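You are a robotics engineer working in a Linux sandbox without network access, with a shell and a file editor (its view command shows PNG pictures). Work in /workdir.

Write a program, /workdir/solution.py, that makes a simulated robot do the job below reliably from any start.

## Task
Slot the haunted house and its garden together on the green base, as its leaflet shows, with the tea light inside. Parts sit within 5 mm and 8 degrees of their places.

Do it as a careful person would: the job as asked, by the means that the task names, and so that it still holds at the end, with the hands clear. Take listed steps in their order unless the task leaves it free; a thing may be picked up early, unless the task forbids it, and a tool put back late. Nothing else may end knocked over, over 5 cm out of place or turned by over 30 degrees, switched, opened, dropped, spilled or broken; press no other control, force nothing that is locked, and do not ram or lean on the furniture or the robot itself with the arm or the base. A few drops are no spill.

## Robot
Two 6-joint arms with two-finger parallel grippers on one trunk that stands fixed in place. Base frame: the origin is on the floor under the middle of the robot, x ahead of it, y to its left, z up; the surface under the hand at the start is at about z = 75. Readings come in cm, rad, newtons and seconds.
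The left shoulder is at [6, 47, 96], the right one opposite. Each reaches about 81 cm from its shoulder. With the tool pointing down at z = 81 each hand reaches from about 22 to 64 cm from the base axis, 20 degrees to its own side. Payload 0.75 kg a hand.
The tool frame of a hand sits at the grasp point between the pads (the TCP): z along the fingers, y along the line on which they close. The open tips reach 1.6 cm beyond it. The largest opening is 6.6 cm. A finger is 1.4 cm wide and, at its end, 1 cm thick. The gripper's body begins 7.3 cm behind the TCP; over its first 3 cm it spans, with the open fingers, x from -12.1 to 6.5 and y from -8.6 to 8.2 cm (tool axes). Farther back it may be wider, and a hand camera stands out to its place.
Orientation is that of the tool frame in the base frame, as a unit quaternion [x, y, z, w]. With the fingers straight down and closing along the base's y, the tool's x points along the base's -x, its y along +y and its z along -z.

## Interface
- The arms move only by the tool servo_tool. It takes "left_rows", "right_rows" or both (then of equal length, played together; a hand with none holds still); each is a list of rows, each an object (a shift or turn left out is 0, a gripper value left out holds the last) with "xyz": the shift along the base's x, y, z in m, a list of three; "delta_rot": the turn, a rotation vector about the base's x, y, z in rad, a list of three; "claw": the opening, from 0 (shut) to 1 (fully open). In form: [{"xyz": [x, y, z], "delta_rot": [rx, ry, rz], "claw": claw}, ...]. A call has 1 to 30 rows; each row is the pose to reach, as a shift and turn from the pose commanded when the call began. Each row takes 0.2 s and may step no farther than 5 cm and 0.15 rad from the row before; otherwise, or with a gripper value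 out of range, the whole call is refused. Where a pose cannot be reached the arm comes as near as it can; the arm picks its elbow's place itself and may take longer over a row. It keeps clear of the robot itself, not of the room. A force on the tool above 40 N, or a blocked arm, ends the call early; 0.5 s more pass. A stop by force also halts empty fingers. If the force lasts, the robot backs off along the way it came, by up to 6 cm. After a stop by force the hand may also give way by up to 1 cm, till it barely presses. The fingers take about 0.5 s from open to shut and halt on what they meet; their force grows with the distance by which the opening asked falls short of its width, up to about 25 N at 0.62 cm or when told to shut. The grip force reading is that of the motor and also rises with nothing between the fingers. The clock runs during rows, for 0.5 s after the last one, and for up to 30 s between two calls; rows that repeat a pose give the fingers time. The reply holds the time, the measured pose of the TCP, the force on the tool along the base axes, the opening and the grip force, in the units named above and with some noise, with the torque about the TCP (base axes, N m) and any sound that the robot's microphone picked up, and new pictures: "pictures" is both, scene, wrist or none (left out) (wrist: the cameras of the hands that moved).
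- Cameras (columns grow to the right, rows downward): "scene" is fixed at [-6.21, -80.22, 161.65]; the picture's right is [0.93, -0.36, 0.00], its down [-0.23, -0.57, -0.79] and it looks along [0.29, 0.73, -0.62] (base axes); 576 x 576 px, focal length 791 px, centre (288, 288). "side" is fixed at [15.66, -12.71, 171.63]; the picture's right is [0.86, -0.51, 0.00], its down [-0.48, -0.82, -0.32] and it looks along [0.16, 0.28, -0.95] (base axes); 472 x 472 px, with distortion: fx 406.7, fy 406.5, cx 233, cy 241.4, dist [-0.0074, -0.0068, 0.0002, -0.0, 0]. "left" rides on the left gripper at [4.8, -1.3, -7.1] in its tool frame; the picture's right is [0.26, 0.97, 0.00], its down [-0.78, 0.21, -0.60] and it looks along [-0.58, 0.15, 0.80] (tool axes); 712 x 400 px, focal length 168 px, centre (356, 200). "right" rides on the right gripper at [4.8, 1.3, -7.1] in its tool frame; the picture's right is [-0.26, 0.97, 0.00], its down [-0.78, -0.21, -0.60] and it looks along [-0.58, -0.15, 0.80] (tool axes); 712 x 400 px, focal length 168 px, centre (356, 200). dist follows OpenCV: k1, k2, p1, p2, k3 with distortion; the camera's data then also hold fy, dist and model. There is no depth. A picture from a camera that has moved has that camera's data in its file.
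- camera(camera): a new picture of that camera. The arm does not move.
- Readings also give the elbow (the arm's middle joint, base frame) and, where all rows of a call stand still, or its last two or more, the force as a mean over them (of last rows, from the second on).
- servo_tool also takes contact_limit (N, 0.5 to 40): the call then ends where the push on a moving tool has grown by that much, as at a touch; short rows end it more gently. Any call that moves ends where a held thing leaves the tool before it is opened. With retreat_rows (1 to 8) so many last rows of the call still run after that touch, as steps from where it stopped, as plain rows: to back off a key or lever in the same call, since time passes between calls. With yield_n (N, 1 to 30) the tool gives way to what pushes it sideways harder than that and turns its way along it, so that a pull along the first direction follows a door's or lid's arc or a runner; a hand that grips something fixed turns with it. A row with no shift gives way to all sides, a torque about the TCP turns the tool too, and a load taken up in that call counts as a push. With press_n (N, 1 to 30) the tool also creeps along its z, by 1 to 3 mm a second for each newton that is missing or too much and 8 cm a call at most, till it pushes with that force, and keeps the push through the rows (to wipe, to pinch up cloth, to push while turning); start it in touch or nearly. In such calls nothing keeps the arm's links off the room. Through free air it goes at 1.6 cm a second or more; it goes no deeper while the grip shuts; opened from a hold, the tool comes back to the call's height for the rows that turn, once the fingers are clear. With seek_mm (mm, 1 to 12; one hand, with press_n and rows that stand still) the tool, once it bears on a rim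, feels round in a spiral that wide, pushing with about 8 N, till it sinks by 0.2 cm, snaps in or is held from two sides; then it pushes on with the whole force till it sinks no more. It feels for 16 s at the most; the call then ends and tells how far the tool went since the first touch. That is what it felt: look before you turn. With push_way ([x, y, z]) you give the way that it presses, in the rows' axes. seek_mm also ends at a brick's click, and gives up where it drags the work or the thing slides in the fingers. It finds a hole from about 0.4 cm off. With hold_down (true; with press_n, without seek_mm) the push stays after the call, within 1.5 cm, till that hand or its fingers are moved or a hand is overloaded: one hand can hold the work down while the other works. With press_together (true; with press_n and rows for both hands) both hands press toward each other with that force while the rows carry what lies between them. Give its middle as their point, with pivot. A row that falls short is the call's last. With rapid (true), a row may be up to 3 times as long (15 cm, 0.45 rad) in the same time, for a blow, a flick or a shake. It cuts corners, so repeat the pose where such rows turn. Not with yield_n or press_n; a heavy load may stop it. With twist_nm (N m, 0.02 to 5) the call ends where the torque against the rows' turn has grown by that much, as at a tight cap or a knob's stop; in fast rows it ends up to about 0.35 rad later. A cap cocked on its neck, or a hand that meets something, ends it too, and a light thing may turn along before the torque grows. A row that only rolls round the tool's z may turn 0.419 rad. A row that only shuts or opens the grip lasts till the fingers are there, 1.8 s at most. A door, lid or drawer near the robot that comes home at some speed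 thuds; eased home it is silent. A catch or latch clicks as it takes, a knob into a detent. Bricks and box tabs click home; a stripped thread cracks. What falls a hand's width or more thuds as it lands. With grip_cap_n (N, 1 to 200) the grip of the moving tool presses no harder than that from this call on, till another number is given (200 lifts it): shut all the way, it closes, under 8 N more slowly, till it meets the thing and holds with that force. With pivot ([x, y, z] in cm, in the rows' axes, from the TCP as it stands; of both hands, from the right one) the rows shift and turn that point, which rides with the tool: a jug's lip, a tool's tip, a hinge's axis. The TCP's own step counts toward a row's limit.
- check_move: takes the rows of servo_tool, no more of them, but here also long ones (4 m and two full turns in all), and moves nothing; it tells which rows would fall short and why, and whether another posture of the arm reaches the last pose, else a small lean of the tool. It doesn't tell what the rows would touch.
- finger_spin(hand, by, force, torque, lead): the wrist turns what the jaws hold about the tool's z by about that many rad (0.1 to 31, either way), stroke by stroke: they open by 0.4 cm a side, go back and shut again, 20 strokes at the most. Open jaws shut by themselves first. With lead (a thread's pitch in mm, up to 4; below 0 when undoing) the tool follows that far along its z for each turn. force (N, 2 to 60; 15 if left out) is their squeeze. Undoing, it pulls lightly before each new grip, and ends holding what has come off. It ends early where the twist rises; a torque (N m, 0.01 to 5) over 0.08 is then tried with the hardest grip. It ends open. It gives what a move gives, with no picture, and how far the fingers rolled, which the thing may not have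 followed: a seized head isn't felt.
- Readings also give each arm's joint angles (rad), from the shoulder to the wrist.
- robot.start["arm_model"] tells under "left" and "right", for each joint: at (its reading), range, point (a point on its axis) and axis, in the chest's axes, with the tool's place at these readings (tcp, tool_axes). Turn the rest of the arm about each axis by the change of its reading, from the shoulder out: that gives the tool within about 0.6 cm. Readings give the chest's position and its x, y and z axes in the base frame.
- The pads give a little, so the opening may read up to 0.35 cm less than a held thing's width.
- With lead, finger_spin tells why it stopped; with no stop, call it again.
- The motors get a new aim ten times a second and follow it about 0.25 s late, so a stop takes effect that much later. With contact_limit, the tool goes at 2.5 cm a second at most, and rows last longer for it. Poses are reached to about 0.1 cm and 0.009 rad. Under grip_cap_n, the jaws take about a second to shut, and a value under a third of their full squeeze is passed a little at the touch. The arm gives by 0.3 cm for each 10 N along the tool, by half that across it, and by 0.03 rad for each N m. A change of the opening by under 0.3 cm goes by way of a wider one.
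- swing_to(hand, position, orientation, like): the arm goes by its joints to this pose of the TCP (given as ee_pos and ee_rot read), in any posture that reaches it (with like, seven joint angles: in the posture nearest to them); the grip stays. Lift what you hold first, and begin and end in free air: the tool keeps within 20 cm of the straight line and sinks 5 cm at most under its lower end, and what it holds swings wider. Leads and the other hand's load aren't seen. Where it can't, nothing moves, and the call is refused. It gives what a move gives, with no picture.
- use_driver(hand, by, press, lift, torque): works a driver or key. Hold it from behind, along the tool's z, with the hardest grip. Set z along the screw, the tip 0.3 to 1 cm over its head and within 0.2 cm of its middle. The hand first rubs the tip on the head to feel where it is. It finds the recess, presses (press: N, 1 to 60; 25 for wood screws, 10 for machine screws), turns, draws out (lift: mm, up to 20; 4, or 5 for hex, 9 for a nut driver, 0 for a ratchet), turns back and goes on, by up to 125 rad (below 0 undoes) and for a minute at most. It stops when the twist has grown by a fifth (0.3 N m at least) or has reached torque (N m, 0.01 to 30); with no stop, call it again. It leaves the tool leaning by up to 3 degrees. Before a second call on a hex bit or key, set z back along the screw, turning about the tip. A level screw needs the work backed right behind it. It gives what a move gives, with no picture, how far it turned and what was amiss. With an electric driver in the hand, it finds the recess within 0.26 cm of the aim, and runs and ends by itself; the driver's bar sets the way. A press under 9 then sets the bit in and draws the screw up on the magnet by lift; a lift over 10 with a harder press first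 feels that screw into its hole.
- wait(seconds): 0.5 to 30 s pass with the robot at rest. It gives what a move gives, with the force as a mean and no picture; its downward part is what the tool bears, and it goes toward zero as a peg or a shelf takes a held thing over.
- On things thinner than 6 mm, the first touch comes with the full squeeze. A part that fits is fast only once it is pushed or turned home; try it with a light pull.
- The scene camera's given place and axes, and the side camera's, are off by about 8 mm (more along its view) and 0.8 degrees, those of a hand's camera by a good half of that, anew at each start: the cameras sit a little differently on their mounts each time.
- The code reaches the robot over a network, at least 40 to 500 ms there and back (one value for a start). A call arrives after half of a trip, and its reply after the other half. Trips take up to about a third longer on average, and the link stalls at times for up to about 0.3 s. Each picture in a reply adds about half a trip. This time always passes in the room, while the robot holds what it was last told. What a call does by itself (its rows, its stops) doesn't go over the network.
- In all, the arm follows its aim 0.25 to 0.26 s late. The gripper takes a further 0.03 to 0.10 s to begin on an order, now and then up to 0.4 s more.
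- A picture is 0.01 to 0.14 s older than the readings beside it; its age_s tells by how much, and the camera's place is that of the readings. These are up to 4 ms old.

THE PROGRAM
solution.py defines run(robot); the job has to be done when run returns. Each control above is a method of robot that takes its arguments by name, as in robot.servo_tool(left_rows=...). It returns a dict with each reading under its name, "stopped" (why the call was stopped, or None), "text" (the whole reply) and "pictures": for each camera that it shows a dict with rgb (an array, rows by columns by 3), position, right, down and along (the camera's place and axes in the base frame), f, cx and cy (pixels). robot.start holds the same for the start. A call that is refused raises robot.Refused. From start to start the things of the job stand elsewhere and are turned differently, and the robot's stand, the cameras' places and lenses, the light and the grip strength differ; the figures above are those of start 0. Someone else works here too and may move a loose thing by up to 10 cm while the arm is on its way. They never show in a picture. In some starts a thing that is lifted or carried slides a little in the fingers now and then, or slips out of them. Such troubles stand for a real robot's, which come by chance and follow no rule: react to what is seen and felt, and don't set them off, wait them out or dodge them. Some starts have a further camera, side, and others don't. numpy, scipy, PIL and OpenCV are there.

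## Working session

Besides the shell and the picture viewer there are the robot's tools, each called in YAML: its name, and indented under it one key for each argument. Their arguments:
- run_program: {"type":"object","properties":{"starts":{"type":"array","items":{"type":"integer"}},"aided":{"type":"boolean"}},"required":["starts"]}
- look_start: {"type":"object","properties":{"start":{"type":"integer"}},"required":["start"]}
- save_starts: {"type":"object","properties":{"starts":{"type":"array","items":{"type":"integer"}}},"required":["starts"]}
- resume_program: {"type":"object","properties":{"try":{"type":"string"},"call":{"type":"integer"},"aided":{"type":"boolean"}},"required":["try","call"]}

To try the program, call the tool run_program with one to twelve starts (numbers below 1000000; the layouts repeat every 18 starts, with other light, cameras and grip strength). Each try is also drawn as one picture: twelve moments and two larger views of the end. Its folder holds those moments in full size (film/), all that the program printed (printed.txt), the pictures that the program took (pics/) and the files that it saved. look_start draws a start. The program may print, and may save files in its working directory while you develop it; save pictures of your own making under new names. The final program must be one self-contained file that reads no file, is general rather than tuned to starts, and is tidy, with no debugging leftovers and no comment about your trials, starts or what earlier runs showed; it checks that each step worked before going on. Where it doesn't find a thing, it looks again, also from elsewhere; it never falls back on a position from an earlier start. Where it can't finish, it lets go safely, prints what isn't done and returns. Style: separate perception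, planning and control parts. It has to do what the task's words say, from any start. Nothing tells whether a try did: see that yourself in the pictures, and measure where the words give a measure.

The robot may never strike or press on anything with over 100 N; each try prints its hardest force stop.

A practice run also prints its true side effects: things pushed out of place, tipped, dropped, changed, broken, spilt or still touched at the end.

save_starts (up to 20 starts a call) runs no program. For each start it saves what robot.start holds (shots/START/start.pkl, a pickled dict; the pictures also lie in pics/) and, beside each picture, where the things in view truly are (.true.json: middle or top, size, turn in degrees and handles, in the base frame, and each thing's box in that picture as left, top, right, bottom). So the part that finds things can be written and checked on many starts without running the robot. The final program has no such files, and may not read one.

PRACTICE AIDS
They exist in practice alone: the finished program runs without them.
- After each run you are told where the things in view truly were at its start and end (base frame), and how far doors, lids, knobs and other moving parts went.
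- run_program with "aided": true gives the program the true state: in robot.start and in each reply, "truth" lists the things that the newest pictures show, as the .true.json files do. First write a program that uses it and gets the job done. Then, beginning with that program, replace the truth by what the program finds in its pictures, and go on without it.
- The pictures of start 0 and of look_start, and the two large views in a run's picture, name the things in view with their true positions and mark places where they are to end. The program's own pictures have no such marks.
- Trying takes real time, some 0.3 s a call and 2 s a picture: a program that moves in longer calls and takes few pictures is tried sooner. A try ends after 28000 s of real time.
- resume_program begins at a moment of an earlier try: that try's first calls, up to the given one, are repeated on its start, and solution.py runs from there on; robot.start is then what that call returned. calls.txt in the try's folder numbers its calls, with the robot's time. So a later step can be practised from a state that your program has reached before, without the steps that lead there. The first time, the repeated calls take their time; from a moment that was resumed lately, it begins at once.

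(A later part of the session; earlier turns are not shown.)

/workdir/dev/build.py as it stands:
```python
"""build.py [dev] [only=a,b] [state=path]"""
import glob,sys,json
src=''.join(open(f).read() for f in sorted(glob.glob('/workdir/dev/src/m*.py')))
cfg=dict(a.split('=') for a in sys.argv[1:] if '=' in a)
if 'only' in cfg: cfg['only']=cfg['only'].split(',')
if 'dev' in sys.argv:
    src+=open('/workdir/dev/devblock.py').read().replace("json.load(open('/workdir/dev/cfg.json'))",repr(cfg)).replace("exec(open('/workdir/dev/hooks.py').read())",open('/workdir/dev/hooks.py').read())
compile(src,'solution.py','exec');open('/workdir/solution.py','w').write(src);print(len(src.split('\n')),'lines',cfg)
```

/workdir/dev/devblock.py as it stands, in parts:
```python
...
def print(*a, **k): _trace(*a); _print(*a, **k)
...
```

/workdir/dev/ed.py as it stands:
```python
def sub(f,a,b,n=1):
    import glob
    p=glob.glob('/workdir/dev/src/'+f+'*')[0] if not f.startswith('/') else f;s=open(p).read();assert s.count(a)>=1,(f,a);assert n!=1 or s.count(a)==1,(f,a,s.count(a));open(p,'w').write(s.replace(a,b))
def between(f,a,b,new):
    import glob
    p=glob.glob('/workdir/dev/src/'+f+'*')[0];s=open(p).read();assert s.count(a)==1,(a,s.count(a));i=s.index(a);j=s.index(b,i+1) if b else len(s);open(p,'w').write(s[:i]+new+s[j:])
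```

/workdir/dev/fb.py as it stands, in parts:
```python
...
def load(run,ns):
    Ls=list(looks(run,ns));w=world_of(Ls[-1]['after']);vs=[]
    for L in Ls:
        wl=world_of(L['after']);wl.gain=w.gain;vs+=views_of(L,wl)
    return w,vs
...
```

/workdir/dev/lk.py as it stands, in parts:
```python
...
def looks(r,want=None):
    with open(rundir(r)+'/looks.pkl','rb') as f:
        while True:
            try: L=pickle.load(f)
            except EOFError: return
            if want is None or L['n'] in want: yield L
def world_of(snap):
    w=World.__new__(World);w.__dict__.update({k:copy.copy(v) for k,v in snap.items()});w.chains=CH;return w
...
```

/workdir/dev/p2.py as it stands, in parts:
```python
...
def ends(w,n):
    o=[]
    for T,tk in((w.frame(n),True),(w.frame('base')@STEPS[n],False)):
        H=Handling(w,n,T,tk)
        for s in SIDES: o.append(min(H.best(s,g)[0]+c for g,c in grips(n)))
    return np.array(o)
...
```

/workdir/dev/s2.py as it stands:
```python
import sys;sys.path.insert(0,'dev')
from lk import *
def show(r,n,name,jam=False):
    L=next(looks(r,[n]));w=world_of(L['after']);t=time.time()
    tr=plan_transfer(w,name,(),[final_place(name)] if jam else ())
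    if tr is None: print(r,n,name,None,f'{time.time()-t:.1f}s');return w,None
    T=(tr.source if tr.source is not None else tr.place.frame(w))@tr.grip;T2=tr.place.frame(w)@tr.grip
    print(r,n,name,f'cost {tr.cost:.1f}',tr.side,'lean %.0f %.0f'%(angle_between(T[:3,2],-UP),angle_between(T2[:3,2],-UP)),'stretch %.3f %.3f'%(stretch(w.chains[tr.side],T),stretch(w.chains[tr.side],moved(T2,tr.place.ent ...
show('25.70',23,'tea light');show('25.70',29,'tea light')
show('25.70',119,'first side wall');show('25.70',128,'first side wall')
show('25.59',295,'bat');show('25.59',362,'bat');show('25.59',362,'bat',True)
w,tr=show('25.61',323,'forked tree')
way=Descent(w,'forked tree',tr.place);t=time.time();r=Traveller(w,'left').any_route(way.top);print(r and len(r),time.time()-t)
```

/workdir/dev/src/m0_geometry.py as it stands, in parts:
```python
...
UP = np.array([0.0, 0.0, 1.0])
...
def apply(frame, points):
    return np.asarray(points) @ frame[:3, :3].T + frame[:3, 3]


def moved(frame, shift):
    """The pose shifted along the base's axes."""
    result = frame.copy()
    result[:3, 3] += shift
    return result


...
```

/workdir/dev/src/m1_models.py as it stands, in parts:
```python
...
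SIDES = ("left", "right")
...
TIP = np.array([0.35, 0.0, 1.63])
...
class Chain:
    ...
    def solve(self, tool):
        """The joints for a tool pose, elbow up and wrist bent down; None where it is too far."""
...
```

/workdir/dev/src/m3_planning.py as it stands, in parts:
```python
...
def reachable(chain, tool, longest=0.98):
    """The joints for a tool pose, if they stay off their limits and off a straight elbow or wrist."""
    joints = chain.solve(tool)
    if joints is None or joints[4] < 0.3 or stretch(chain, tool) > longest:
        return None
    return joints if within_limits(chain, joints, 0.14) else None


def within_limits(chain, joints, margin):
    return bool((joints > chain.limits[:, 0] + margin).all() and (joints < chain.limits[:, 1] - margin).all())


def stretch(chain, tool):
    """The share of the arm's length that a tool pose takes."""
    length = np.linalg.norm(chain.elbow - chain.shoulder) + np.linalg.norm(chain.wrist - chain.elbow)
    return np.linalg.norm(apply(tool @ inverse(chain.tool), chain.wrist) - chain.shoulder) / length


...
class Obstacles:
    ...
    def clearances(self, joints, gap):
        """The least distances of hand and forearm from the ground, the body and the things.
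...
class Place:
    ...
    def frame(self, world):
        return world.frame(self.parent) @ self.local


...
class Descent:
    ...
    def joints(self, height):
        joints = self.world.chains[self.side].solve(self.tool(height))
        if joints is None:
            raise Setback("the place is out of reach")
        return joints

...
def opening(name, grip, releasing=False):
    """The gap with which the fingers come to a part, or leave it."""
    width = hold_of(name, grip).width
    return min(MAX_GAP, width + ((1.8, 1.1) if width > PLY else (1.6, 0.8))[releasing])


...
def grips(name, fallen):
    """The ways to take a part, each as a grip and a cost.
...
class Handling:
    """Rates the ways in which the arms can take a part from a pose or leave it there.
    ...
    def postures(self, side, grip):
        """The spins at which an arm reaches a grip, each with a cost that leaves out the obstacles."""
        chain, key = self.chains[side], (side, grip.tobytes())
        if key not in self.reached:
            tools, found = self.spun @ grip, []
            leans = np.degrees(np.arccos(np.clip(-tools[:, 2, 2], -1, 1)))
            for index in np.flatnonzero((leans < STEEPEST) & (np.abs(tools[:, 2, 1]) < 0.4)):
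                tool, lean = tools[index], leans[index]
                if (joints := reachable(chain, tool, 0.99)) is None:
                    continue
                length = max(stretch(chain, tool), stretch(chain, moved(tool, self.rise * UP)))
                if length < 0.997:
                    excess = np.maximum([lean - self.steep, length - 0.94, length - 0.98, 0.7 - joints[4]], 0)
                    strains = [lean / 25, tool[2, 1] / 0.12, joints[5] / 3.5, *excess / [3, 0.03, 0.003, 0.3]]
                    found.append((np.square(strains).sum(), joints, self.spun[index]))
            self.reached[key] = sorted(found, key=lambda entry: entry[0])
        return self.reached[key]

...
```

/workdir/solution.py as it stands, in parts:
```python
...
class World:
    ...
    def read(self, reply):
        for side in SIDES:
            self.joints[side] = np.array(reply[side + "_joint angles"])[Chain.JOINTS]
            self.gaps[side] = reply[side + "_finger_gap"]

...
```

```bash
cd /workdir && cat > dev/s3.py <<'EOF'
import sys;sys.path.insert(0,'dev')
from lk import *
L=next(looks('25.70',[23]));w=world_of(L['after']);name='tea light'
H=Handling(w,name,w.frame(name),True)
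print(w.frame('leaflet')[:3,3],w.frame(name)[:3,3],w.frame('roof')[:3,3])
for side in SIDES:
  for grip,c in grips(name,False):
    P=H.postures(side,grip)
    if not P: continue
    best=None
    for cost,q,fr in P:
        tool=fr@grip;cl=[H.obstacles[side].clearances(qq,opening(name,grip)) if (qq:=w.chains[side].solve(moved(tool,h*UP))) is not None else np.full(3,-9) for h in (0,1.5,3.5,6,9)]
        cl=np.array(cl)
        if best is None or cl.min()>best[0].min(): best=(cl,cost,stretch(w.chains[side],tool),tool[:3,2],tool[:3,0])
    print(side,apply(grip,TIP),len(P),best[0].min(1),best[0].min(0),'%.1f %.3f'%best[1:3],best[3],best[4])
EOF
python3 dev/s3.py | cut -c1-200; cat dev/f1.txt | tail -5
```

```text
[66.15 10.3  74.81] [61.5   4.72 75.03] [59.43 15.06 79.94]
left [ 0.   -0.45  1.07] 2 [-1.68 -1.11 -0.37  0.83  2.76] [-0.74 12.28 -1.68] 21.5 0.874 [ 0.83 -0.33 -0.45] [-0.42  0.17 -0.89]
left [ 0.   -0.35  0.95] 2 [-0.74 -0.36  1.03  2.56  3.39] [ 0.63 13.72 -0.74] 4.2 0.924 [ 0.66 -0.26 -0.71] [-0.66  0.26 -0.71]
left [0.   0.35 0.95] 2 [-0.72 -0.72  0.65  2.42  3.61] [-0.65 13.61 -0.72] 4.7 0.917 [ 0.66 -0.26 -0.71] [ 0.66 -0.26  0.71]
left [0.   0.45 1.07] 2 [-4.95 -3.45 -1.46 -0.7   0.98] [-4.95 14.05 -1.92] 21.2 0.869 [ 0.55 -0.7  -0.45] [ 0.28 -0.36  0.89]
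left [ 0.   -0.45  1.37] 2 [-1.72 -0.95 -0.23  1.1   2.89] [-0.49 12.51 -1.72] 21.5 0.873 [ 0.83 -0.33 -0.45] [-0.42  0.17 -0.89]
left [ 0.   -0.35  1.25] 2 [-0.74 -0.17  1.24  2.58  3.51] [ 0.93 13.82 -0.74] 4.2 0.923 [ 0.66 -0.26 -0.71] [-0.66  0.26 -0.71]
left [0.   0.35 1.25] 2 [-0.72 -0.55  0.86  2.63  3.82] [-0.59 13.83 -0.72] 4.7 0.916 [ 0.66 -0.26 -0.71] [ 0.66 -0.26  0.71]
left [0.   0.45 1.37] 2 [-4.65 -3.15 -1.37 -0.55  1.12] [-4.65 14.28 -1.91] 21.2 0.868 [ 0.55 -0.7  -0.45] [ 0.28 -0.36  0.89]
left [ 0.   -0.45  2.42] 2 [-1.13 -0.66  0.25  1.85  4.07] [-0.67 13.02 -1.13] 21.5 0.870 [ 0.83 -0.33 -0.45] [-0.42  0.17 -0.89]
left [ 0.   -0.35  2.3 ] 2 [-0.36  0.57  1.98  3.73  4.31] [ 1.98 14.57 -0.36] 4.1 0.922 [ 0.66 -0.26 -0.71] [-0.66  0.26 -0.71]
left [0.   0.35 2.3 ] 2 [-0.72  0.19  1.6   3.37  4.55] [-0.13 14.59 -0.72] 4.6 0.915 [ 0.66 -0.26 -0.71] [ 0.66 -0.26  0.71]
left [0.   0.45 2.42] 2 [-3.6  -2.1  -1.07  0.04  1.79] [-3.6  15.08 -1.88] 21.2 0.865 [ 0.55 -0.7  -0.45] [ 0.28 -0.36  0.89]
```

```bash
cd /workdir && cat > dev/s4.py <<'EOF'
import sys;sys.path.insert(0,'dev')
from lk import *
L=next(looks('25.70',[23]));w=world_of(L['after']);name='tea light'
H=Handling(w,name,w.frame(name),True);ch=w.chains['left'];print(ch.limits.T)
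G=grips(name,False)
for grip,c in G[30:38]:
    print(apply(grip,TIP))
    for fr in H.spun:
        T=fr@grip;q=ch.solve(T)
        if q is not None: print('    ',T[:3,2],'%.3f'%stretch(ch,T),q,reachable(ch,T,.99) is not None)
EOF
python3 dev/s4.py | cut -c1-200 | head -60; cat dev/f1.txt | tail -3
```

```text
[[-3.05 -1.82  0.03 -3.05 -1.83 -3.05]
 [ 3.05  1.22  3.11  3.05  2.2   3.05]]
[ 0.   -0.45  2.42]
     [ 0.13 -0.88 -0.45] 0.966 [ 0.42  1.26  0.72  1.28  0.9  -1.74] False
     [ 0.35 -0.82 -0.45] 0.907 [ 0.48  1.1   1.07  1.59  0.59 -1.95] False
     [ 0.55 -0.7  -0.45] 0.868 [ 0.56  1.02  1.24  2.12  0.35 -2.31] True
     [ 0.72 -0.53 -0.45] 0.855 [ 0.66  1.    1.29 -3.08  0.24  3.09] False
     [ 0.83 -0.33 -0.45] 0.870 [ 0.75  1.03  1.23 -2.06  0.37  2.26] True
     [ 0.89 -0.1  -0.45] 0.911 [ 0.83  1.11  1.04 -1.56  0.62  1.93] False
     [ 0.88  0.13 -0.45] 0.972 [ 0.88  1.28  0.67 -1.25  0.93  1.72] False
[ 0.   -0.4   2.36]
     [ 0.12 -0.8  -0.59] 0.976 [ 0.45  1.25  0.63  1.01  0.91 -1.49] False
     [ 0.32 -0.74 -0.59] 0.924 [ 0.5   1.09  0.98  1.17  0.57 -1.53] False
     [ 0.5  -0.63 -0.59] 0.889 [ 0.57  1.01  1.15  1.32  0.27 -1.51] False
     [ 0.65 -0.48 -0.59] 0.878 [ 0.65  0.99  1.19 -0.66  0.02  0.67] False
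     [ 0.75 -0.3  -0.59] 0.892 [ 0.74  1.01  1.14 -1.31  0.3   1.51] False
     [ 0.8  -0.09 -0.59] 0.928 [ 0.81  1.1   0.96 -1.16  0.6   1.53] False
     [ 0.8   0.12 -0.59] 0.982 [ 0.86  1.28  0.58 -1.    0.95  1.48] False
[ 0.   -0.35  2.3 ]
     [ 0.1  -0.7  -0.71] 0.994 [ 0.48  1.32  0.42  0.74  1.02 -1.22] False
     [ 0.28 -0.65 -0.71] 0.949 [ 0.53  1.11  0.84  0.76  0.66 -1.12] False
     [ 0.44 -0.55 -0.71] 0.920 [ 0.59  1.03  1.    0.58  0.41 -0.77] True
     [ 0.57 -0.42 -0.71] 0.911 [ 0.65  1.01  1.05 -0.04  0.3   0.05] False
     [ 0.66 -0.26 -0.71] 0.922 [ 0.72  1.04  0.99 -0.61  0.43  0.82] True
     [ 0.7  -0.08 -0.71] 0.953 [ 0.78  1.12  0.81 -0.76  0.69  1.14] False
     [ 0.7   0.1  -0.71] 0.999 [ 0.83  1.38  0.3  -0.72  1.08  1.2 ] False
[ 0.   -0.29  2.25]
     [ 0.23 -0.54 -0.81] 0.982 [ 0.55  1.2   0.58  0.45  0.88 -0.82] False
     [ 0.37 -0.46 -0.81] 0.959 [ 0.6   1.11  0.77  0.28  0.67 -0.47] False
     [ 0.47 -0.35 -0.81] 0.951 [ 0.65  1.08  0.82 -0.02  0.61  0.02] False
     [ 0.55 -0.22 -0.81] 0.960 [ 0.71  1.11  0.76 -0.3   0.69  0.51] False
     [ 0.58 -0.07 -0.81] 0.985 [ 0.75  1.22  0.55 -0.46  0.9   0.84] False
[ 0.   -0.23  2.2 ]
     [ 0.37 -0.27 -0.89] 0.998 [ 0.65  1.31  0.31 -0.01  1.05  0.02] False
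[ 0.   -0.15  2.17]
[ 0.   -0.08  2.16]
[0.   0.   2.15]
   take moon right lean 18 stretch 0.89 [ 0.64  0.72  1.15  0.28  1.1  -1.04] pinch [0.  0.  8.6]
   put moon right clear [ 8.44 13.33  3.53] lean 18 [39.46  5.91 86.75] [ 0.03 -0.95 -0.31] base True 
3 moon True cpu 4.3 calls 26 rows 109 pics 9
```

```bash
cd /workdir && cat > dev/s5.py <<'EOF'
import pickle,glob,numpy as np,re,collections
np.set_printoptions(precision=2,suppress=True,linewidth=200)
lo=np.full(7,9.);hi=-lo;C=collections.Counter()
for f in sorted(glob.glob('runs/*/log.pkl')):
    try: L=pickle.load(open(f,'rb'))
    except Exception: continue
    for e in L:
        for s in('left','right'):
            if s+'_joint angles' in e:
                q=np.array(e[s+'_joint angles']);lo=np.minimum(lo,q);hi=np.maximum(hi,q)
        for l in e.get('text','').split('\n'):
            if 'short by' in l:
                for m in re.findall(r'row \d+: ([^;]*);',l): C[m]+=1
                if 'limit' in l or 'joint' in l: print(f,e['n'],l[:200],e['left_joint angles'],e['right_joint angles'])
print(lo,hi,C)
EOF
python3 dev/s5.py | cut -c1-420 | tail -12
```

```text
runs/013_start21/log.pkl 350 left hand out of reach, approached as far as the arm can: row 16 (row 16: joint 6 at its end (1 is at the shoulder); short by 0.7 cm and 0.07 rad) [1.541, -0.072, 0.0, 1.616, -0.716, 1.456, -3.054] [1.093, 0.932, 0.0, 0.654, -0.002, 1.403, -0.529]
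runs/013_start25/log.pkl 467 right hand out of reach, approached as far as the arm can: row 7 (row 7: joint 5 at its end (1 is at the shoulder); short by 1.1 cm and 0.0 rad) [1.478, 0.298, 0.0, 1.874, -0.998, 0.983, -2.679] [0.829, 0.679, 0.0, 0.833, 0.274, 2.187, -2.766]
runs/015_start55/log.pkl 772 left hand out of reach, approached as far as the arm can: row 16 (row 16: joint 6 at its end (1 is at the shoulder); short by 0.9 cm and 0.087 rad) [1.607, -0.314, 0.0, 2.016, -0.782, 1.314, -3.058] [1.004, 0.766, 0.0, 1.189, 0.382, 0.719, -0.627]
[-0.57 -0.71  0.    0.23 -2.25  0.28 -3.06] [2.02 1.15 0.   2.83 2.2  2.19 2.98] Counter({"the arm would meet the robot's body": 140, 'the arm would meet the other arm': 16, 'the arm is stretched': 5, 'joint 6 at its end (1 is at the shoulder)': 2, 'joint 5 at its end (1 is at the shoulder)': 1})
```

```bash
cd /workdir && cat > dev/e3.py <<'EOF'
import sys;sys.path.insert(0,'dev')
from ed import *
sub('m3','''def within_limits(chain, joints, margin):
    return bool(''','''def within_limits(chain, joints, margin):
    """Whether joints keep a margin from their ends. The shoulder, which reads truest, needs less."""
    margin = margin * np.array([1, 0.4, 1, 1, 1, 1])
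    return bool(''')
sub('m3','''                    excess = np.maximum([lean - self.steep, length - 0.94, length - 0.98, 0.7 - joints[4]], 0)
                    strains = [lean / 25, tool[2, 1] / 0.12, joints[5] / 3.5, *excess / [3, 0.03, 0.003, 0.3]]
''','''                    excesses = [(lean - self.steep) / 3, (length - 0.94) / 0.03, (length - 0.98) / 0.003,
                                (joints[1] - 1.05) / 0.06, (0.7 - joints[4]) / 0.3]
                    strains = [lean / 25, tool[2, 1] / 0.12, joints[5] / 3.5, *np.maximum(excesses, 0)]
''')
EOF
python3 dev/e3.py; cat >> dev/s2.py <<'EOF'
show('25.59',1000,'first pumpkin');show('16.68',60,'tea light') if 0 else 0
EOF
python3 dev/s2.py; grep -E "TOTAL|: |Not|All|JUMP" dev/f1.txt
```

```text
25.70 23 tea light cost 11.9 left lean 45 45 stretch 0.953 0.769 [ 0.   -0.35  2.3 ] base True [ 3.   0.  -0.4] 1.1s
25.70 29 tea light cost 11.8 left lean 45 45 stretch 0.953 0.769 [ 0.   -0.35  2.3 ] base True [ 3.   0.  -0.4] 1.2s
25.70 119 first side wall cost 16.3 left lean 9 9 stretch 0.732 0.962 [0.  0.  4.7] base True [ 3. -4.  0.] 0.5s
25.70 128 first side wall cost 18.0 left lean 0 0 stretch 0.971 0.990 [-0.01  0.09  4.54] base True [ 3. -4.  0.] 0.0s
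25.59 295 bat cost 3.7 left lean 9 9 stretch 0.919 0.880 [0.  1.4 1.7] roof True [0.   0.   0.41] 1.2s
25.59 362 bat cost 15.7 left lean 10 10 stretch 0.873 0.881 [-0.   -0.83  1.12] roof True [0.   0.   0.41] 0.3s
25.59 362 bat cost 21.8 left lean 10 10 stretch 0.625 0.626 [-0.   -0.83  1.12] base False [-7.4  7.8 -1. ] 2.2s
25.61 323 forked tree cost 1.7 left lean 6 6 stretch 0.699 0.701 [-0.01  0.1   3.45] base True [ 4.3 10.   0. ] 0.1s
3 4.730069398880005
25.59 1000 first pumpkin cost 61.6 left lean 39 15 stretch 0.675 0.809 [-0.33  0.15  0.76] wall rack False [-0.05 -4.24  0.66] 16.0s
All parts are in their places.
TOTAL 3 161.50226426124573 583 2638 205
All parts are in their places.
TOTAL 16 92.2571451663971 627 2736 221
```

```bash
cd /workdir && cp -r dev/src dev/bak/src12 && python3 dev/build.py dev && python3 -c "import ast;ast.parse(open('solution.py').read())" && cat dev/cfg.json && du -sh runs && df -h /workdir | tail -1
```

```text
2802 lines {}cat: dev/cfg.json: No such file or directory
```

run_program:
  starts: [72,73,74,75,76,77,79,80,81,82,83,84]

```text
start 72: the program ran to its end; ended at 1321 s after 672 calls; force stops 0; side effects: none; picture: runs/026_start72/film.png
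truly, at the start (base frame, cm): slotted lawn base middle [32.9, 8.3, 75.7], turned -92.0 degrees; rear house wall middle [47.5, 34.5, 81.2], turned -90.0 degrees; door house wall middle [43.3, 34.5, 81.2], turned -90.0 degrees; short house wall middle [39.1, 34.5, 78.8], turned -90.0 degrees; short house wall middle [34.9, 34.5, 78.8], turned -90.0 degrees; plywood bat middle [35.8, -17.8, 77.2], turned -90.0 degrees; forked tree middle [44.2, -9.8, 80.9], turned -90.0 degrees; tall tree middle [44.2, -18.4, 80.9], turned -90.0 degrees; plywood moon middle [48.4, -14.0, 81.5], turned -90.0 degrees; plywood ghost middle [40.0, -18.0, 78.8], turned -90.0 degrees; plywood gravestone middle [35.8, -9.8, 77.9], turned -90.0 degrees; picket fence middle [30.7, 34.5, 77.4], turned -90.0 degrees; picket fence middle [26.5, 34.5, 77.4], turned -90.0 degrees; garden gate middle [40.0, -9.8, 78.3], turned -90.0 degrees; wooden pumpkin middle [51.8, 4.3, 76.8], turned -88.0 degrees; wooden pumpkin middle [26.4, -21.0, 76.8], turned 132.0 degrees
truly, at the end (base frame, cm): slotted lawn base middle [33.0, 8.4, 75.7], turned -92.0 degrees; rear house wall middle [39.2, 8.2, 81.2], turned -92.0 degrees; door house wall middle [32.8, 8.4, 81.2], turned -92.0 degrees; short house wall middle [35.9, 4.3, 79.8], turned -2.0 degrees; short house wall middle [36.2, 12.3, 79.8], turned -2.0 degrees; plywood bat middle [36.1, 8.3, 89.0], turned -91.0 degrees; forked tree middle [37.6, 18.3, 80.9], turned -92.0 degrees; tall tree middle [37.6, 18.2, 81.9], turned -2.0 degrees; plywood moon middle [39.4, -2.0, 81.5], turned -92.0 degrees; plywood ghost middle [33.7, -2.0, 78.8], turned -92.0 degrees; plywood gravestone middle [30.6, 18.5, 77.9], turned -92.0 degrees; picket fence middle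 [25.4, 0.8, 77.4], turned -91.0 degrees; picket fence middle [25.9, 16.5, 77.4], turned -91.0 degrees; garden gate middle [25.7, 8.7, 78.3], turned -91.0 degrees; wooden pumpkin middle [29.3, 12.8, 77.5], turned -8.0 degrees; wooden pumpkin middle [29.0, 3.3, 77.5], turned -51.0 degrees
All parts are in their places.

start 73: the program ran to its end; ended at 1685 s after 781 calls; force stops 0; side effects: none; picture: runs/026_start73/film.png
truly, at the start (base frame, cm): slotted lawn base middle [42.5, 10.5, 75.7], turned -97.0 degrees; rear house wall middle [57.5, 34.5, 81.2], turned -90.0 degrees; door house wall middle [53.3, 34.5, 81.2], turned -90.0 degrees; short house wall middle [49.1, 34.5, 78.8], turned -90.0 degrees; short house wall middle [44.9, 34.5, 78.8], turned -90.0 degrees; plywood bat middle [45.8, -17.8, 77.2], turned -90.0 degrees; forked tree middle [54.2, -9.8, 80.9], turned -90.0 degrees; tall tree middle [54.2, -18.4, 80.9], turned -90.0 degrees; plywood moon middle [58.4, -14.0, 81.5], turned -90.0 degrees; plywood ghost middle [50.0, -18.0, 78.8], turned -90.0 degrees; plywood gravestone middle [45.8, -9.8, 77.9], turned -90.0 degrees; picket fence middle [40.7, 34.5, 77.4], turned -90.0 degrees; picket fence middle [36.5, 34.5, 77.4], turned -90.0 degrees; garden gate middle [50.0, -9.8, 78.3], turned -90.0 degrees; wooden pumpkin middle [31.2, -24.6, 76.3], turned 67.0 degrees; wooden pumpkin middle [54.1, -24.5, 76.8], turned -38.0 degrees
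truly, at the end (base frame, cm): slotted lawn base middle [42.6, 10.6, 75.7], turned -97.0 degrees; rear house wall middle [48.8, 9.9, 81.2], turned -97.0 degrees; door house wall middle [42.4, 10.6, 81.2], turned -97.0 degrees; short house wall middle [45.1, 6.3, 79.8], turned -7.0 degrees; short house wall middle [46.1, 14.2, 79.8], turned 173.0 degrees; plywood bat middle [45.5, 10.3, 89.0], turned -95.0 degrees; forked tree middle [47.8, 20.0, 80.9], turned 83.0 degrees; tall tree middle [48.0, 20.0, 81.9], turned -7.0 degrees; plywood moon middle [47.4, -0.4, 81.5], turned -97.0 degrees; plywood ghost middle [42.4, 0.2, 78.8], turned -97.0 degrees; plywood gravestone middle [41.0, 20.8, 77.9], turned -97.0 degrees; picket fence middle [34.3, 3.7, 77.4], turned -97.0 degrees; picket fence middle [36.2, 19.2, 77.4], turned -97.0 degrees; garden gate middle [35.3, 11.5, 78.3], turned -97.0 degrees; wooden pumpkin middle [39.3, 15.2, 77.5], turned 151.0 degrees; wooden pumpkin middle [38.1, 5.8, 77.5], turned -115.0 degrees
All parts are in their places.

start 74: the program ran to its end; ended at 1417 s after 706 calls; force stops 0; side effects: none; picture: runs/026_start74/film.png
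truly, at the start (base frame, cm): slotted lawn base middle [37.9, 10.9, 75.7], turned -84.0 degrees; rear house wall middle [52.5, 34.5, 81.2], turned -90.0 degrees; door house wall middle [48.3, 34.5, 81.2], turned -90.0 degrees; short house wall middle [44.1, 34.5, 78.8], turned -90.0 degrees; short house wall middle [39.9, 34.5, 78.8], turned -90.0 degrees; plywood bat middle [40.8, -17.8, 77.2], turned -90.0 degrees; forked tree middle [49.2, -9.8, 80.9], turned -90.0 degrees; tall tree middle [49.2, -18.4, 80.9], turned -90.0 degrees; plywood moon middle [53.4, -14.0, 81.5], turned -90.0 degrees; plywood ghost middle [45.0, -18.0, 78.8], turned -90.0 degrees; plywood gravestone middle [40.8, -9.8, 77.9], turned -90.0 degrees; picket fence middle [35.7, 34.5, 77.4], turned -90.0 degrees; picket fence middle [31.5, 34.5, 77.4], turned -90.0 degrees; garden gate middle [45.0, -9.8, 78.3], turned -90.0 degrees; wooden pumpkin middle [56.2, -25.8, 76.8], turned -94.0 degrees; wooden pumpkin middle [29.0, -15.8, 76.8], turned 98.0 degrees
truly, at the end (base frame, cm): slotted lawn base middle [38.0, 11.0, 75.7], turned -85.0 degrees; rear house wall middle [44.1, 11.5, 81.2], turned -85.0 degrees; door house wall middle [37.8, 11.0, 81.2], turned -84.0 degrees; short house wall middle [41.3, 7.3, 79.8], turned -175.0 degrees; short house wall middle [40.6, 15.3, 79.8], turned -175.0 degrees; plywood bat middle [41.0, 11.2, 89.0], turned -85.0 degrees; forked tree middle [41.3, 21.3, 80.9], turned -85.0 degrees; tall tree middle [41.3, 21.3, 81.9], turned 5.0 degrees; plywood moon middle [45.3, 1.4, 81.5], turned -84.0 degrees; plywood ghost middle [40.0, 0.9, 78.8], turned -85.0 degrees; plywood gravestone middle [34.3, 20.7, 77.9], turned -84.0 degrees; picket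 fence middle [31.4, 2.6, 77.4], turned -84.0 degrees; picket fence middle [29.9, 18.0, 77.4], turned -84.0 degrees; garden gate middle [30.6, 10.3, 78.3], turned -84.0 degrees; wooden pumpkin middle [34.6, 5.4, 77.5], turned -66.0 degrees; wooden pumpkin middle [33.7, 14.8, 77.5], turned -178.0 degrees
All parts are in their places.

start 75: the program ran to its end; ended at 1148 s after 576 calls; force stops 1, the hardest at 40 N; side effects: none; picture: runs/026_start75/film.png
truly, at the start (base frame, cm): slotted lawn base middle [32.7, 16.2, 75.7], turned -88.0 degrees; rear house wall middle [47.5, 39.5, 81.2], turned -90.0 degrees; door house wall middle [43.3, 39.5, 81.2], turned -90.0 degrees; short house wall middle [39.1, 39.5, 78.8], turned -90.0 degrees; short house wall middle [34.9, 39.5, 78.8], turned -90.0 degrees; plywood bat middle [35.8, -12.8, 77.2], turned -90.0 degrees; forked tree middle [44.2, -4.8, 80.9], turned -90.0 degrees; tall tree middle [44.2, -13.4, 80.9], turned -90.0 degrees; plywood moon middle [48.4, -9.0, 81.5], turned -90.0 degrees; plywood ghost middle [40.0, -13.0, 78.8], turned -90.0 degrees; plywood gravestone middle [35.8, -4.8, 77.9], turned -90.0 degrees; picket fence middle [30.7, 39.5, 77.4], turned -90.0 degrees; picket fence middle [26.5, 39.5, 77.4], turned -90.0 degrees; garden gate middle [40.0, -4.8, 78.3], turned -90.0 degrees; wooden pumpkin middle [24.1, -15.5, 76.8], turned -108.0 degrees; wooden pumpkin middle [47.6, -19.3, 76.3], turned 131.0 degrees
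truly, at the end (base frame, cm): slotted lawn base middle [32.7, 16.2, 75.7], turned -88.0 degrees; rear house wall middle [38.9, 16.4, 81.2], turned -88.0 degrees; door house wall middle [32.5, 16.2, 81.2], turned -88.0 degrees; short house wall middle [35.9, 12.3, 79.8], turned 1.0 degrees; short house wall middle [35.6, 20.3, 79.8], turned 1.0 degrees; plywood bat middle [35.8, 16.3, 89.0], turned -87.0 degrees; forked tree middle [36.8, 26.4, 80.9], turned -88.0 degrees; tall tree middle [36.8, 26.4, 81.9], turned 2.0 degrees; plywood moon middle [48.7, -7.8, 82.2], turned -90.0 degrees; plywood ghost middle [34.0, 6.0, 78.8], turned -89.0 degrees; plywood gravestone middle [29.6, 26.2, 77.9], turned -88.0 degrees; picket fence middle [30.7, 39.5, 77.4], turned -90.0 degrees; picket fence middle [26.5, 39.5, 77.4], turned -90.0 degrees; garden gate middle [40.0, -4.8, 78.3], turned -90.0 degrees; wooden pumpkin middle [24.1, -15.5, 76.8], turned -108.0 degrees; wooden pumpkin middle [47.6, -19.3, 76.3], turned 131.0 degrees
moon: it sticks
moon: it is not in the fingers
moon: the arm did not get through
moon: the arm did not get through
moon: the arm did not get through
moon: the arms keep meeting things, so it is left
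first pumpkin: the arms keep meeting things, so it is left
second pumpkin: the arms keep meeting things, so it is left
gate: the arms keep meeting things, so it is left
first fence: the arms keep meeting things, so it is left
second fence: the arms keep meeting things, so it is left
Not done: moon, first pumpkin, second pumpkin, gate, first fence, second fence

start 76: the program ran to its end; ended at 1437 s after 727 calls; force stops 0; side effects: none; picture: runs/026_start76/film.png
truly, at the start (base frame, cm): slotted lawn base middle [37.5, 13.9, 75.7], turned -86.0 degrees; rear house wall middle [52.5, 39.5, 81.2], turned -90.0 degrees; door house wall middle [48.3, 39.5, 81.2], turned -90.0 degrees; short house wall middle [44.1, 39.5, 78.8], turned -90.0 degrees; short house wall middle [39.9, 39.5, 78.8], turned -90.0 degrees; plywood bat middle [40.8, -12.8, 77.2], turned -90.0 degrees; forked tree middle [49.2, -4.8, 80.9], turned -90.0 degrees; tall tree middle [49.2, -13.4, 80.9], turned -90.0 degrees; plywood moon middle [53.4, -9.0, 81.5], turned -90.0 degrees; plywood ghost middle [45.0, -13.0, 78.8], turned -90.0 degrees; plywood gravestone middle [40.8, -4.8, 77.9], turned -90.0 degrees; picket fence middle [35.7, 39.5, 77.4], turned -90.0 degrees; picket fence middle [31.5, 39.5, 77.4], turned -90.0 degrees; garden gate middle [45.0, -4.8, 78.3], turned -90.0 degrees; wooden pumpkin middle [60.2, -10.7, 76.8], turned -122.0 degrees; wooden pumpkin middle [56.4, 0.5, 76.8], turned 57.0 degrees
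truly, at the end (base frame, cm): slotted lawn base middle [37.7, 14.0, 75.7], turned -86.0 degrees; rear house wall middle [43.9, 14.5, 81.2], turned -85.0 degrees; door house wall middle [37.5, 14.1, 81.2], turned -86.0 degrees; short house wall middle [41.1, 10.3, 79.8], turned -176.0 degrees; short house wall middle [40.4, 18.3, 79.8], turned -176.0 degrees; plywood bat middle [40.8, 14.3, 89.0], turned -85.0 degrees; forked tree middle [41.1, 24.3, 80.9], turned -86.0 degrees; tall tree middle [41.2, 24.4, 81.9], turned 4.0 degrees; plywood moon middle [44.9, 4.3, 81.5], turned -86.0 degrees; plywood ghost middle [39.5, 3.8, 78.8], turned -86.0 degrees; plywood gravestone middle [34.2, 23.7, 77.9], turned -86.0 degrees; picket fence middle [31.0, 5.7, 77.4], turned -86.0 degrees; picket fence middle [29.8, 21.2, 77.4], turned -85.0 degrees; garden gate middle [30.4, 13.5, 78.3], turned -85.0 degrees; wooden pumpkin middle [34.3, 8.6, 77.5], turned -152.0 degrees; wooden pumpkin middle [33.6, 18.0, 77.5], turned 137.0 degrees
All parts are in their places.

start 77: the program ran to its end; ended at 937 s after 441 calls; force stops 3, the hardest at 40 N; side effects: none; picture: runs/026_start77/film.png
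truly, at the start (base frame, cm): slotted lawn base middle [42.6, 12.0, 75.7], turned -90.0 degrees; rear house wall middle [57.5, 34.5, 81.2], turned -90.0 degrees; door house wall middle [53.3, 34.5, 81.2], turned -90.0 degrees; short house wall middle [49.1, 34.5, 78.8], turned -90.0 degrees; short house wall middle [44.9, 34.5, 78.8], turned -90.0 degrees; plywood bat middle [45.8, -17.8, 77.2], turned -90.0 degrees; forked tree middle [54.2, -9.8, 80.9], turned -90.0 degrees; tall tree middle [54.2, -18.4, 80.9], turned -90.0 degrees; plywood moon middle [58.4, -14.0, 81.5], turned -90.0 degrees; plywood ghost middle [50.0, -18.0, 78.8], turned -90.0 degrees; plywood gravestone middle [45.8, -9.8, 77.9], turned -90.0 degrees; picket fence middle [40.7, 34.5, 77.4], turned -90.0 degrees; picket fence middle [36.5, 34.5, 77.4], turned -90.0 degrees; garden gate middle [50.0, -9.8, 78.3], turned -90.0 degrees; wooden pumpkin middle [65.3, -23.5, 76.4], turned -99.0 degrees; wooden pumpkin middle [63.6, -8.0, 76.3], turned -96.0 degrees
truly, at the end (base frame, cm): slotted lawn base middle [42.7, 12.0, 75.7], turned -90.0 degrees; rear house wall middle [48.9, 12.0, 81.2], turned -90.0 degrees; door house wall middle [42.5, 12.1, 81.2], turned -90.0 degrees; short house wall middle [45.7, 8.0, 79.8], turned -1.0 degrees; short house wall middle [45.7, 16.0, 79.8], turned 0.0 degrees; plywood bat middle [45.8, 12.0, 89.0], turned 89.0 degrees; forked tree middle [54.5, -10.4, 81.1], turned -90.0 degrees; tall tree middle [54.2, -18.4, 80.9], turned -90.0 degrees; plywood moon middle [58.4, -14.0, 81.5], turned -90.0 degrees; plywood ghost middle [50.0, -18.0, 78.8], turned -90.0 degrees; plywood gravestone middle [45.8, -9.8, 77.9], turned -90.0 degrees; picket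 fence middle [40.7, 34.5, 77.4], turned -90.0 degrees; picket fence middle [36.5, 34.5, 77.4], turned -90.0 degrees; garden gate middle [50.0, -9.8, 78.3], turned -90.0 degrees; wooden pumpkin middle [65.3, -23.5, 76.4], turned -99.0 degrees; wooden pumpkin middle [63.6, -8.0, 76.3], turned -96.0 degrees
forked tree: it sticks
forked tree: it sticks
forked tree: the arm did not get through
forked tree: the arm did not get through
forked tree: it is not in the fingers
forked tree: the arm did not get through
forked tree: the arms keep meeting things, so it is left
gravestone: the arms keep meeting things, so it is left
ghost: the arms keep meeting things, so it is left
moon: the arms keep meeting things, so it is left
first pumpkin: the arms keep meeting things, so it is left
second pumpkin: the arms keep meeting things, so it is left
gate: the arms keep meeting things, so it is left
first fence: the arms keep meeting things, so it is left
second fence: the arms keep meeting things, so it is left
Not done: forked tree, tall tree, gravestone, ghost, moon, first pumpkin, second pumpkin, gate, first fence, second fence

start 79: the program ran to its end; ended at 1540 s after 740 calls; force stops 0; side effects: none; picture: runs/026_start79/film.png
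truly, at the start (base frame, cm): slotted lawn base middle [37.3, 11.3, 75.7], turned -84.0 degrees; rear house wall middle [52.5, 34.5, 81.2], turned -90.0 degrees; door house wall middle [48.3, 34.5, 81.2], turned -90.0 degrees; short house wall middle [44.1, 34.5, 78.8], turned -90.0 degrees; short house wall middle [39.9, 34.5, 78.8], turned -90.0 degrees; plywood bat middle [40.8, -17.8, 77.2], turned -90.0 degrees; forked tree middle [49.2, -9.8, 80.9], turned -90.0 degrees; tall tree middle [49.2, -18.4, 80.9], turned -90.0 degrees; plywood moon middle [53.4, -14.0, 81.5], turned -90.0 degrees; plywood ghost middle [45.0, -18.0, 78.8], turned -90.0 degrees; plywood gravestone middle [40.8, -9.8, 77.9], turned -90.0 degrees; picket fence middle [35.7, 34.5, 77.4], turned -90.0 degrees; picket fence middle [31.5, 34.5, 77.4], turned -90.0 degrees; garden gate middle [45.0, -9.8, 78.3], turned -90.0 degrees; wooden pumpkin middle [56.9, -24.1, 76.8], turned 4.0 degrees; wooden pumpkin middle [29.4, -14.9, 76.4], turned -94.0 degrees
truly, at the end (base frame, cm): slotted lawn base middle [37.6, 11.9, 75.7], turned -84.0 degrees; rear house wall middle [43.8, 12.6, 81.2], turned -84.0 degrees; door house wall middle [37.4, 11.9, 81.2], turned -84.0 degrees; short house wall middle [41.0, 8.3, 79.8], turned 6.0 degrees; short house wall middle [40.2, 16.2, 79.8], turned -174.0 degrees; plywood bat middle [40.7, 12.3, 89.0], turned -83.0 degrees; forked tree middle [40.9, 22.3, 80.9], turned -84.0 degrees; tall tree middle [40.9, 22.2, 81.9], turned 6.0 degrees; plywood moon middle [45.1, 2.4, 81.5], turned -84.0 degrees; plywood ghost middle [39.7, 1.8, 78.8], turned -84.0 degrees; plywood gravestone middle [33.8, 21.6, 77.9], turned -85.0 degrees; picket fence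 middle [31.1, 3.3, 77.4], turned -84.0 degrees; picket fence middle [29.4, 18.8, 77.4], turned -84.0 degrees; garden gate middle [30.3, 11.1, 78.3], turned -84.0 degrees; wooden pumpkin middle [34.3, 6.3, 77.5], turned 32.0 degrees; wooden pumpkin middle [33.3, 15.6, 77.5], turned 70.0 degrees
All parts are in their places.

start 80: the program ran to its end; ended at 1465 s after 706 calls; force stops 0; side effects: none; picture: runs/026_start80/film.png
truly, at the start (base frame, cm): slotted lawn base middle [31.6, 10.4, 75.7], turned -93.0 degrees; rear house wall middle [47.5, 34.5, 81.2], turned -90.0 degrees; door house wall middle [43.3, 34.5, 81.2], turned -90.0 degrees; short house wall middle [39.1, 34.5, 78.8], turned -90.0 degrees; short house wall middle [34.9, 34.5, 78.8], turned -90.0 degrees; plywood bat middle [35.8, -17.8, 77.2], turned -90.0 degrees; forked tree middle [44.2, -9.8, 80.9], turned -90.0 degrees; tall tree middle [44.2, -18.4, 80.9], turned -90.0 degrees; plywood moon middle [48.4, -14.0, 81.5], turned -90.0 degrees; plywood ghost middle [40.0, -18.0, 78.8], turned -90.0 degrees; plywood gravestone middle [35.8, -9.8, 77.9], turned -90.0 degrees; picket fence middle [30.7, 34.5, 77.4], turned -90.0 degrees; picket fence middle [26.5, 34.5, 77.4], turned -90.0 degrees; garden gate middle [40.0, -9.8, 78.3], turned -90.0 degrees; wooden pumpkin middle [24.5, -12.8, 76.8], turned 52.0 degrees; wooden pumpkin middle [56.2, -15.9, 76.3], turned -75.0 degrees
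truly, at the end (base frame, cm): slotted lawn base middle [31.7, 10.5, 75.7], turned -94.0 degrees; rear house wall middle [37.9, 10.1, 81.2], turned -94.0 degrees; door house wall middle [31.6, 10.5, 81.2], turned -94.0 degrees; short house wall middle [34.5, 6.3, 79.8], turned -4.0 degrees; short house wall middle [35.0, 14.3, 79.8], turned -4.0 degrees; plywood bat middle [34.7, 10.3, 89.0], turned -93.0 degrees; forked tree middle [36.5, 20.2, 80.9], turned -94.0 degrees; tall tree middle [36.6, 20.2, 81.9], turned -4.0 degrees; plywood moon middle [37.4, -0.3, 81.5], turned -94.0 degrees; plywood ghost middle [32.0, 0.1, 78.8], turned -94.0 degrees; plywood gravestone middle [29.6, 20.7, 77.9], turned -94.0 degrees; picket fence middle [23.8, 3.2, 77.4], turned -94.0 degrees; picket fence middle [24.9, 18.8, 77.4], turned -94.0 degrees; garden gate middle [24.4, 11.0, 78.3], turned -94.0 degrees; wooden pumpkin middle [28.1, 14.9, 77.5], turned 172.0 degrees; wooden pumpkin middle [27.5, 5.6, 77.5], turned -68.0 degrees
All parts are in their places.

start 81: the program ran to its end; ended at 823 s after 377 calls; force stops 1, the hardest at 40 N; side effects: none; picture: runs/026_start81/film.png
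truly, at the start (base frame, cm): slotted lawn base middle [37.6, 12.9, 75.7], turned -95.0 degrees; rear house wall middle [52.5, 34.5, 81.2], turned -90.0 degrees; door house wall middle [48.3, 34.5, 81.2], turned -90.0 degrees; short house wall middle [44.1, 34.5, 78.8], turned -90.0 degrees; short house wall middle [39.9, 34.5, 78.8], turned -90.0 degrees; plywood bat middle [40.8, -17.8, 77.2], turned -90.0 degrees; forked tree middle [49.2, -9.8, 80.9], turned -90.0 degrees; tall tree middle [49.2, -18.4, 80.9], turned -90.0 degrees; plywood moon middle [53.4, -14.0, 81.5], turned -90.0 degrees; plywood ghost middle [45.0, -18.0, 78.8], turned -90.0 degrees; plywood gravestone middle [40.8, -9.8, 77.9], turned -90.0 degrees; picket fence middle [35.7, 34.5, 77.4], turned -90.0 degrees; picket fence middle [31.5, 34.5, 77.4], turned -90.0 degrees; garden gate middle [45.0, -9.8, 78.3], turned -90.0 degrees; wooden pumpkin middle [36.5, -23.7, 76.8], turned -167.0 degrees; wooden pumpkin middle [30.9, -10.6, 76.8], turned -56.0 degrees
truly, at the end (base frame, cm): slotted lawn base middle [37.7, 13.0, 75.7], turned -95.0 degrees; rear house wall middle [43.9, 12.4, 81.2], turned -95.0 degrees; door house wall middle [37.6, 13.0, 81.2], turned -95.0 degrees; short house wall middle [40.4, 8.7, 79.8], turned -5.0 degrees; short house wall middle [41.1, 16.7, 79.8], turned -5.0 degrees; plywood bat middle [40.8, 12.7, 89.0], turned -96.0 degrees; forked tree middle [49.5, -10.0, 81.1], turned -90.0 degrees; tall tree middle [49.2, -18.4, 80.9], turned -90.0 degrees; plywood moon middle [53.4, -14.0, 81.5], turned -90.0 degrees; plywood ghost middle [45.0, -18.0, 78.8], turned -90.0 degrees; plywood gravestone middle [40.8, -9.8, 77.9], turned -90.0 degrees; picket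 fence middle [35.7, 34.5, 77.4], turned -90.0 degrees; picket fence middle [31.5, 34.5, 77.4], turned -90.0 degrees; garden gate middle [45.0, -9.8, 78.3], turned -90.0 degrees; wooden pumpkin middle [36.5, -23.7, 76.8], turned -167.0 degrees; wooden pumpkin middle [30.9, -10.6, 76.8], turned -56.0 degrees
forked tree: the arm did not get through
forked tree: it is not in the fingers
forked tree: the arm did not get through
forked tree: it is not in the fingers
forked tree: the arm did not get through
forked tree: the arms keep meeting things, so it is left
gravestone: the arms keep meeting things, so it is left
ghost: the arms keep meeting things, so it is left
moon: the arms keep meeting things, so it is left
first pumpkin: the arms keep meeting things, so it is left
second pumpkin: the arms keep meeting things, so it is left
gate: the arms keep meeting things, so it is left
first fence: the arms keep meeting things, so it is left
second fence: the arms keep meeting things, so it is left
Not done: forked tree, tall tree, gravestone, ghost, moon, first pumpkin, second pumpkin, gate, first fence, second fence

start 82: the program ran to its end; ended at 1618 s after 755 calls; force stops 0; side effects: none; picture: runs/026_start82/film.png
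truly, at the start (base frame, cm): slotted lawn base middle [32.2, 11.8, 75.7], turned -95.0 degrees; rear house wall middle [47.5, 34.5, 81.2], turned -90.0 degrees; door house wall middle [43.3, 34.5, 81.2], turned -90.0 degrees; short house wall middle [39.1, 34.5, 78.8], turned -90.0 degrees; short house wall middle [34.9, 34.5, 78.8], turned -90.0 degrees; plywood bat middle [35.8, -17.8, 77.2], turned -90.0 degrees; forked tree middle [44.2, -9.8, 80.9], turned -90.0 degrees; tall tree middle [44.2, -18.4, 80.9], turned -90.0 degrees; plywood moon middle [48.4, -14.0, 81.5], turned -90.0 degrees; plywood ghost middle [40.0, -18.0, 78.8], turned -90.0 degrees; plywood gravestone middle [35.8, -9.8, 77.9], turned -90.0 degrees; picket fence middle [30.7, 34.5, 77.4], turned -90.0 degrees; picket fence middle [26.5, 34.5, 77.4], turned -90.0 degrees; garden gate middle [40.0, -9.8, 78.3], turned -90.0 degrees; wooden pumpkin middle [28.1, -25.5, 76.3], turned 158.0 degrees; wooden pumpkin middle [24.9, -16.0, 76.8], turned 86.0 degrees
truly, at the end (base frame, cm): slotted lawn base middle [32.4, 11.8, 75.7], turned -95.0 degrees; rear house wall middle [38.6, 11.3, 81.2], turned -95.0 degrees; door house wall middle [32.3, 11.9, 81.2], turned -95.0 degrees; short house wall middle [35.1, 7.6, 79.8], turned -6.0 degrees; short house wall middle [35.8, 15.5, 79.8], turned -5.0 degrees; plywood bat middle [35.3, 11.6, 89.0], turned -95.0 degrees; forked tree middle [37.7, 21.3, 80.9], turned -95.0 degrees; tall tree middle [37.7, 21.3, 81.9], turned -5.0 degrees; plywood moon middle [37.9, 0.9, 81.5], turned -95.0 degrees; plywood ghost middle [32.5, 1.5, 78.8], turned -96.0 degrees; plywood gravestone middle [30.6, 22.0, 77.9], turned -95.0 degrees; picket fence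 middle [24.4, 4.8, 77.4], turned -95.0 degrees; picket fence middle [25.8, 20.3, 77.4], turned -96.0 degrees; garden gate middle [25.1, 12.5, 78.3], turned -95.0 degrees; wooden pumpkin middle [28.1, 7.0, 77.5], turned -84.0 degrees; wooden pumpkin middle [29.0, 16.3, 77.5], turned -167.0 degrees
All parts are in their places.

start 83: the program ran to its end; ended at 1761 s after 756 calls; force stops 0; side effects: none; picture: runs/026_start83/film.png
truly, at the start (base frame, cm): slotted lawn base middle [33.2, 10.8, 75.7], turned -92.0 degrees; rear house wall middle [47.5, 34.5, 81.2], turned -90.0 degrees; door house wall middle [43.3, 34.5, 81.2], turned -90.0 degrees; short house wall middle [39.1, 34.5, 78.8], turned -90.0 degrees; short house wall middle [34.9, 34.5, 78.8], turned -90.0 degrees; plywood bat middle [35.8, -17.8, 77.2], turned -90.0 degrees; forked tree middle [44.2, -9.8, 80.9], turned -90.0 degrees; tall tree middle [44.2, -18.4, 80.9], turned -90.0 degrees; plywood moon middle [48.4, -14.0, 81.5], turned -90.0 degrees; plywood ghost middle [40.0, -18.0, 78.8], turned -90.0 degrees; plywood gravestone middle [35.8, -9.8, 77.9], turned -90.0 degrees; picket fence middle [30.7, 34.5, 77.4], turned -90.0 degrees; picket fence middle [26.5, 34.5, 77.4], turned -90.0 degrees; garden gate middle [40.0, -9.8, 78.3], turned -90.0 degrees; wooden pumpkin middle [34.7, -23.6, 76.8], turned 166.0 degrees; wooden pumpkin middle [47.9, 3.9, 76.8], turned 13.0 degrees
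truly, at the end (base frame, cm): slotted lawn base middle [33.4, 10.9, 75.7], turned -92.0 degrees; rear house wall middle [39.6, 10.8, 81.2], turned -92.0 degrees; door house wall middle [33.3, 10.9, 81.2], turned -92.0 degrees; short house wall middle [36.3, 6.8, 79.8], turned -2.0 degrees; short house wall middle [36.6, 14.8, 79.8], turned -2.0 degrees; plywood bat middle [36.5, 10.9, 89.0], turned -90.0 degrees; forked tree middle [37.9, 20.8, 80.9], turned -92.0 degrees; tall tree middle [37.9, 20.8, 81.9], turned -1.0 degrees; plywood moon middle [39.5, 0.3, 81.5], turned -92.0 degrees; plywood ghost middle [34.1, 0.5, 78.8], turned -92.0 degrees; plywood gravestone middle [30.9, 20.9, 77.9], turned -92.0 degrees; picket fence middle [25.8, 3.3, 77.4], turned -92.0 degrees; picket fence middle [26.3, 18.9, 77.4], turned -91.0 degrees; garden gate middle [26.0, 11.2, 78.3], turned -92.0 degrees; wooden pumpkin middle [29.4, 5.7, 77.5], turned 76.0 degrees; wooden pumpkin middle [29.7, 15.2, 77.5], turned -15.0 degrees
roof: the arm did not get through
All parts are in their places.

start 84: the program ran to its end; ended at 1504 s after 705 calls; force stops 0; side effects: none; picture: runs/026_start84/film.png
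truly, at the start (base frame, cm): slotted lawn base middle [37.1, 15.4, 75.7], turned -89.0 degrees; rear house wall middle [52.5, 39.5, 81.2], turned -90.0 degrees; door house wall middle [48.3, 39.5, 81.2], turned -90.0 degrees; short house wall middle [44.1, 39.5, 78.8], turned -90.0 degrees; short house wall middle [39.9, 39.5, 78.8], turned -90.0 degrees; plywood bat middle [40.8, -12.8, 77.2], turned -90.0 degrees; forked tree middle [49.2, -4.8, 80.9], turned -90.0 degrees; tall tree middle [49.2, -13.4, 80.9], turned -90.0 degrees; plywood moon middle [53.4, -9.0, 81.5], turned -90.0 degrees; plywood ghost middle [45.0, -13.0, 78.8], turned -90.0 degrees; plywood gravestone middle [40.8, -4.8, 77.9], turned -90.0 degrees; picket fence middle [35.7, 39.5, 77.4], turned -90.0 degrees; picket fence middle [31.5, 39.5, 77.4], turned -90.0 degrees; garden gate middle [45.0, -4.8, 78.3], turned -90.0 degrees; wooden pumpkin middle [29.0, -3.6, 76.8], turned 111.0 degrees; wooden pumpkin middle [29.1, -13.7, 76.8], turned 129.0 degrees
truly, at the end (base frame, cm): slotted lawn base middle [37.1, 15.4, 75.7], turned -89.0 degrees; rear house wall middle [43.3, 15.6, 81.2], turned -89.0 degrees; door house wall middle [36.9, 15.5, 81.2], turned -89.0 degrees; short house wall middle [40.2, 11.5, 79.8], turned 2.0 degrees; short house wall middle [40.0, 19.5, 79.8], turned 1.0 degrees; plywood bat middle [40.1, 15.5, 89.0], turned -87.0 degrees; forked tree middle [41.1, 25.5, 80.9], turned -89.0 degrees; tall tree middle [41.1, 25.4, 81.9], turned 3.0 degrees; plywood moon middle [43.7, 5.2, 81.5], turned -89.0 degrees; plywood ghost middle [38.3, 5.1, 78.8], turned -88.0 degrees; plywood gravestone middle [34.0, 25.4, 77.9], turned -88.0 degrees; picket fence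 middle [29.9, 7.4, 77.4], turned -89.0 degrees; picket fence middle [29.5, 23.1, 77.4], turned -89.0 degrees; garden gate middle [29.7, 15.3, 78.3], turned -89.0 degrees; wooden pumpkin middle [33.1, 19.5, 77.5], turned 88.0 degrees; wooden pumpkin middle [33.3, 10.1, 77.5], turned -143.0 degrees
roof: the arm did not get through
roof: it is not where it was
All parts are in their places.
```

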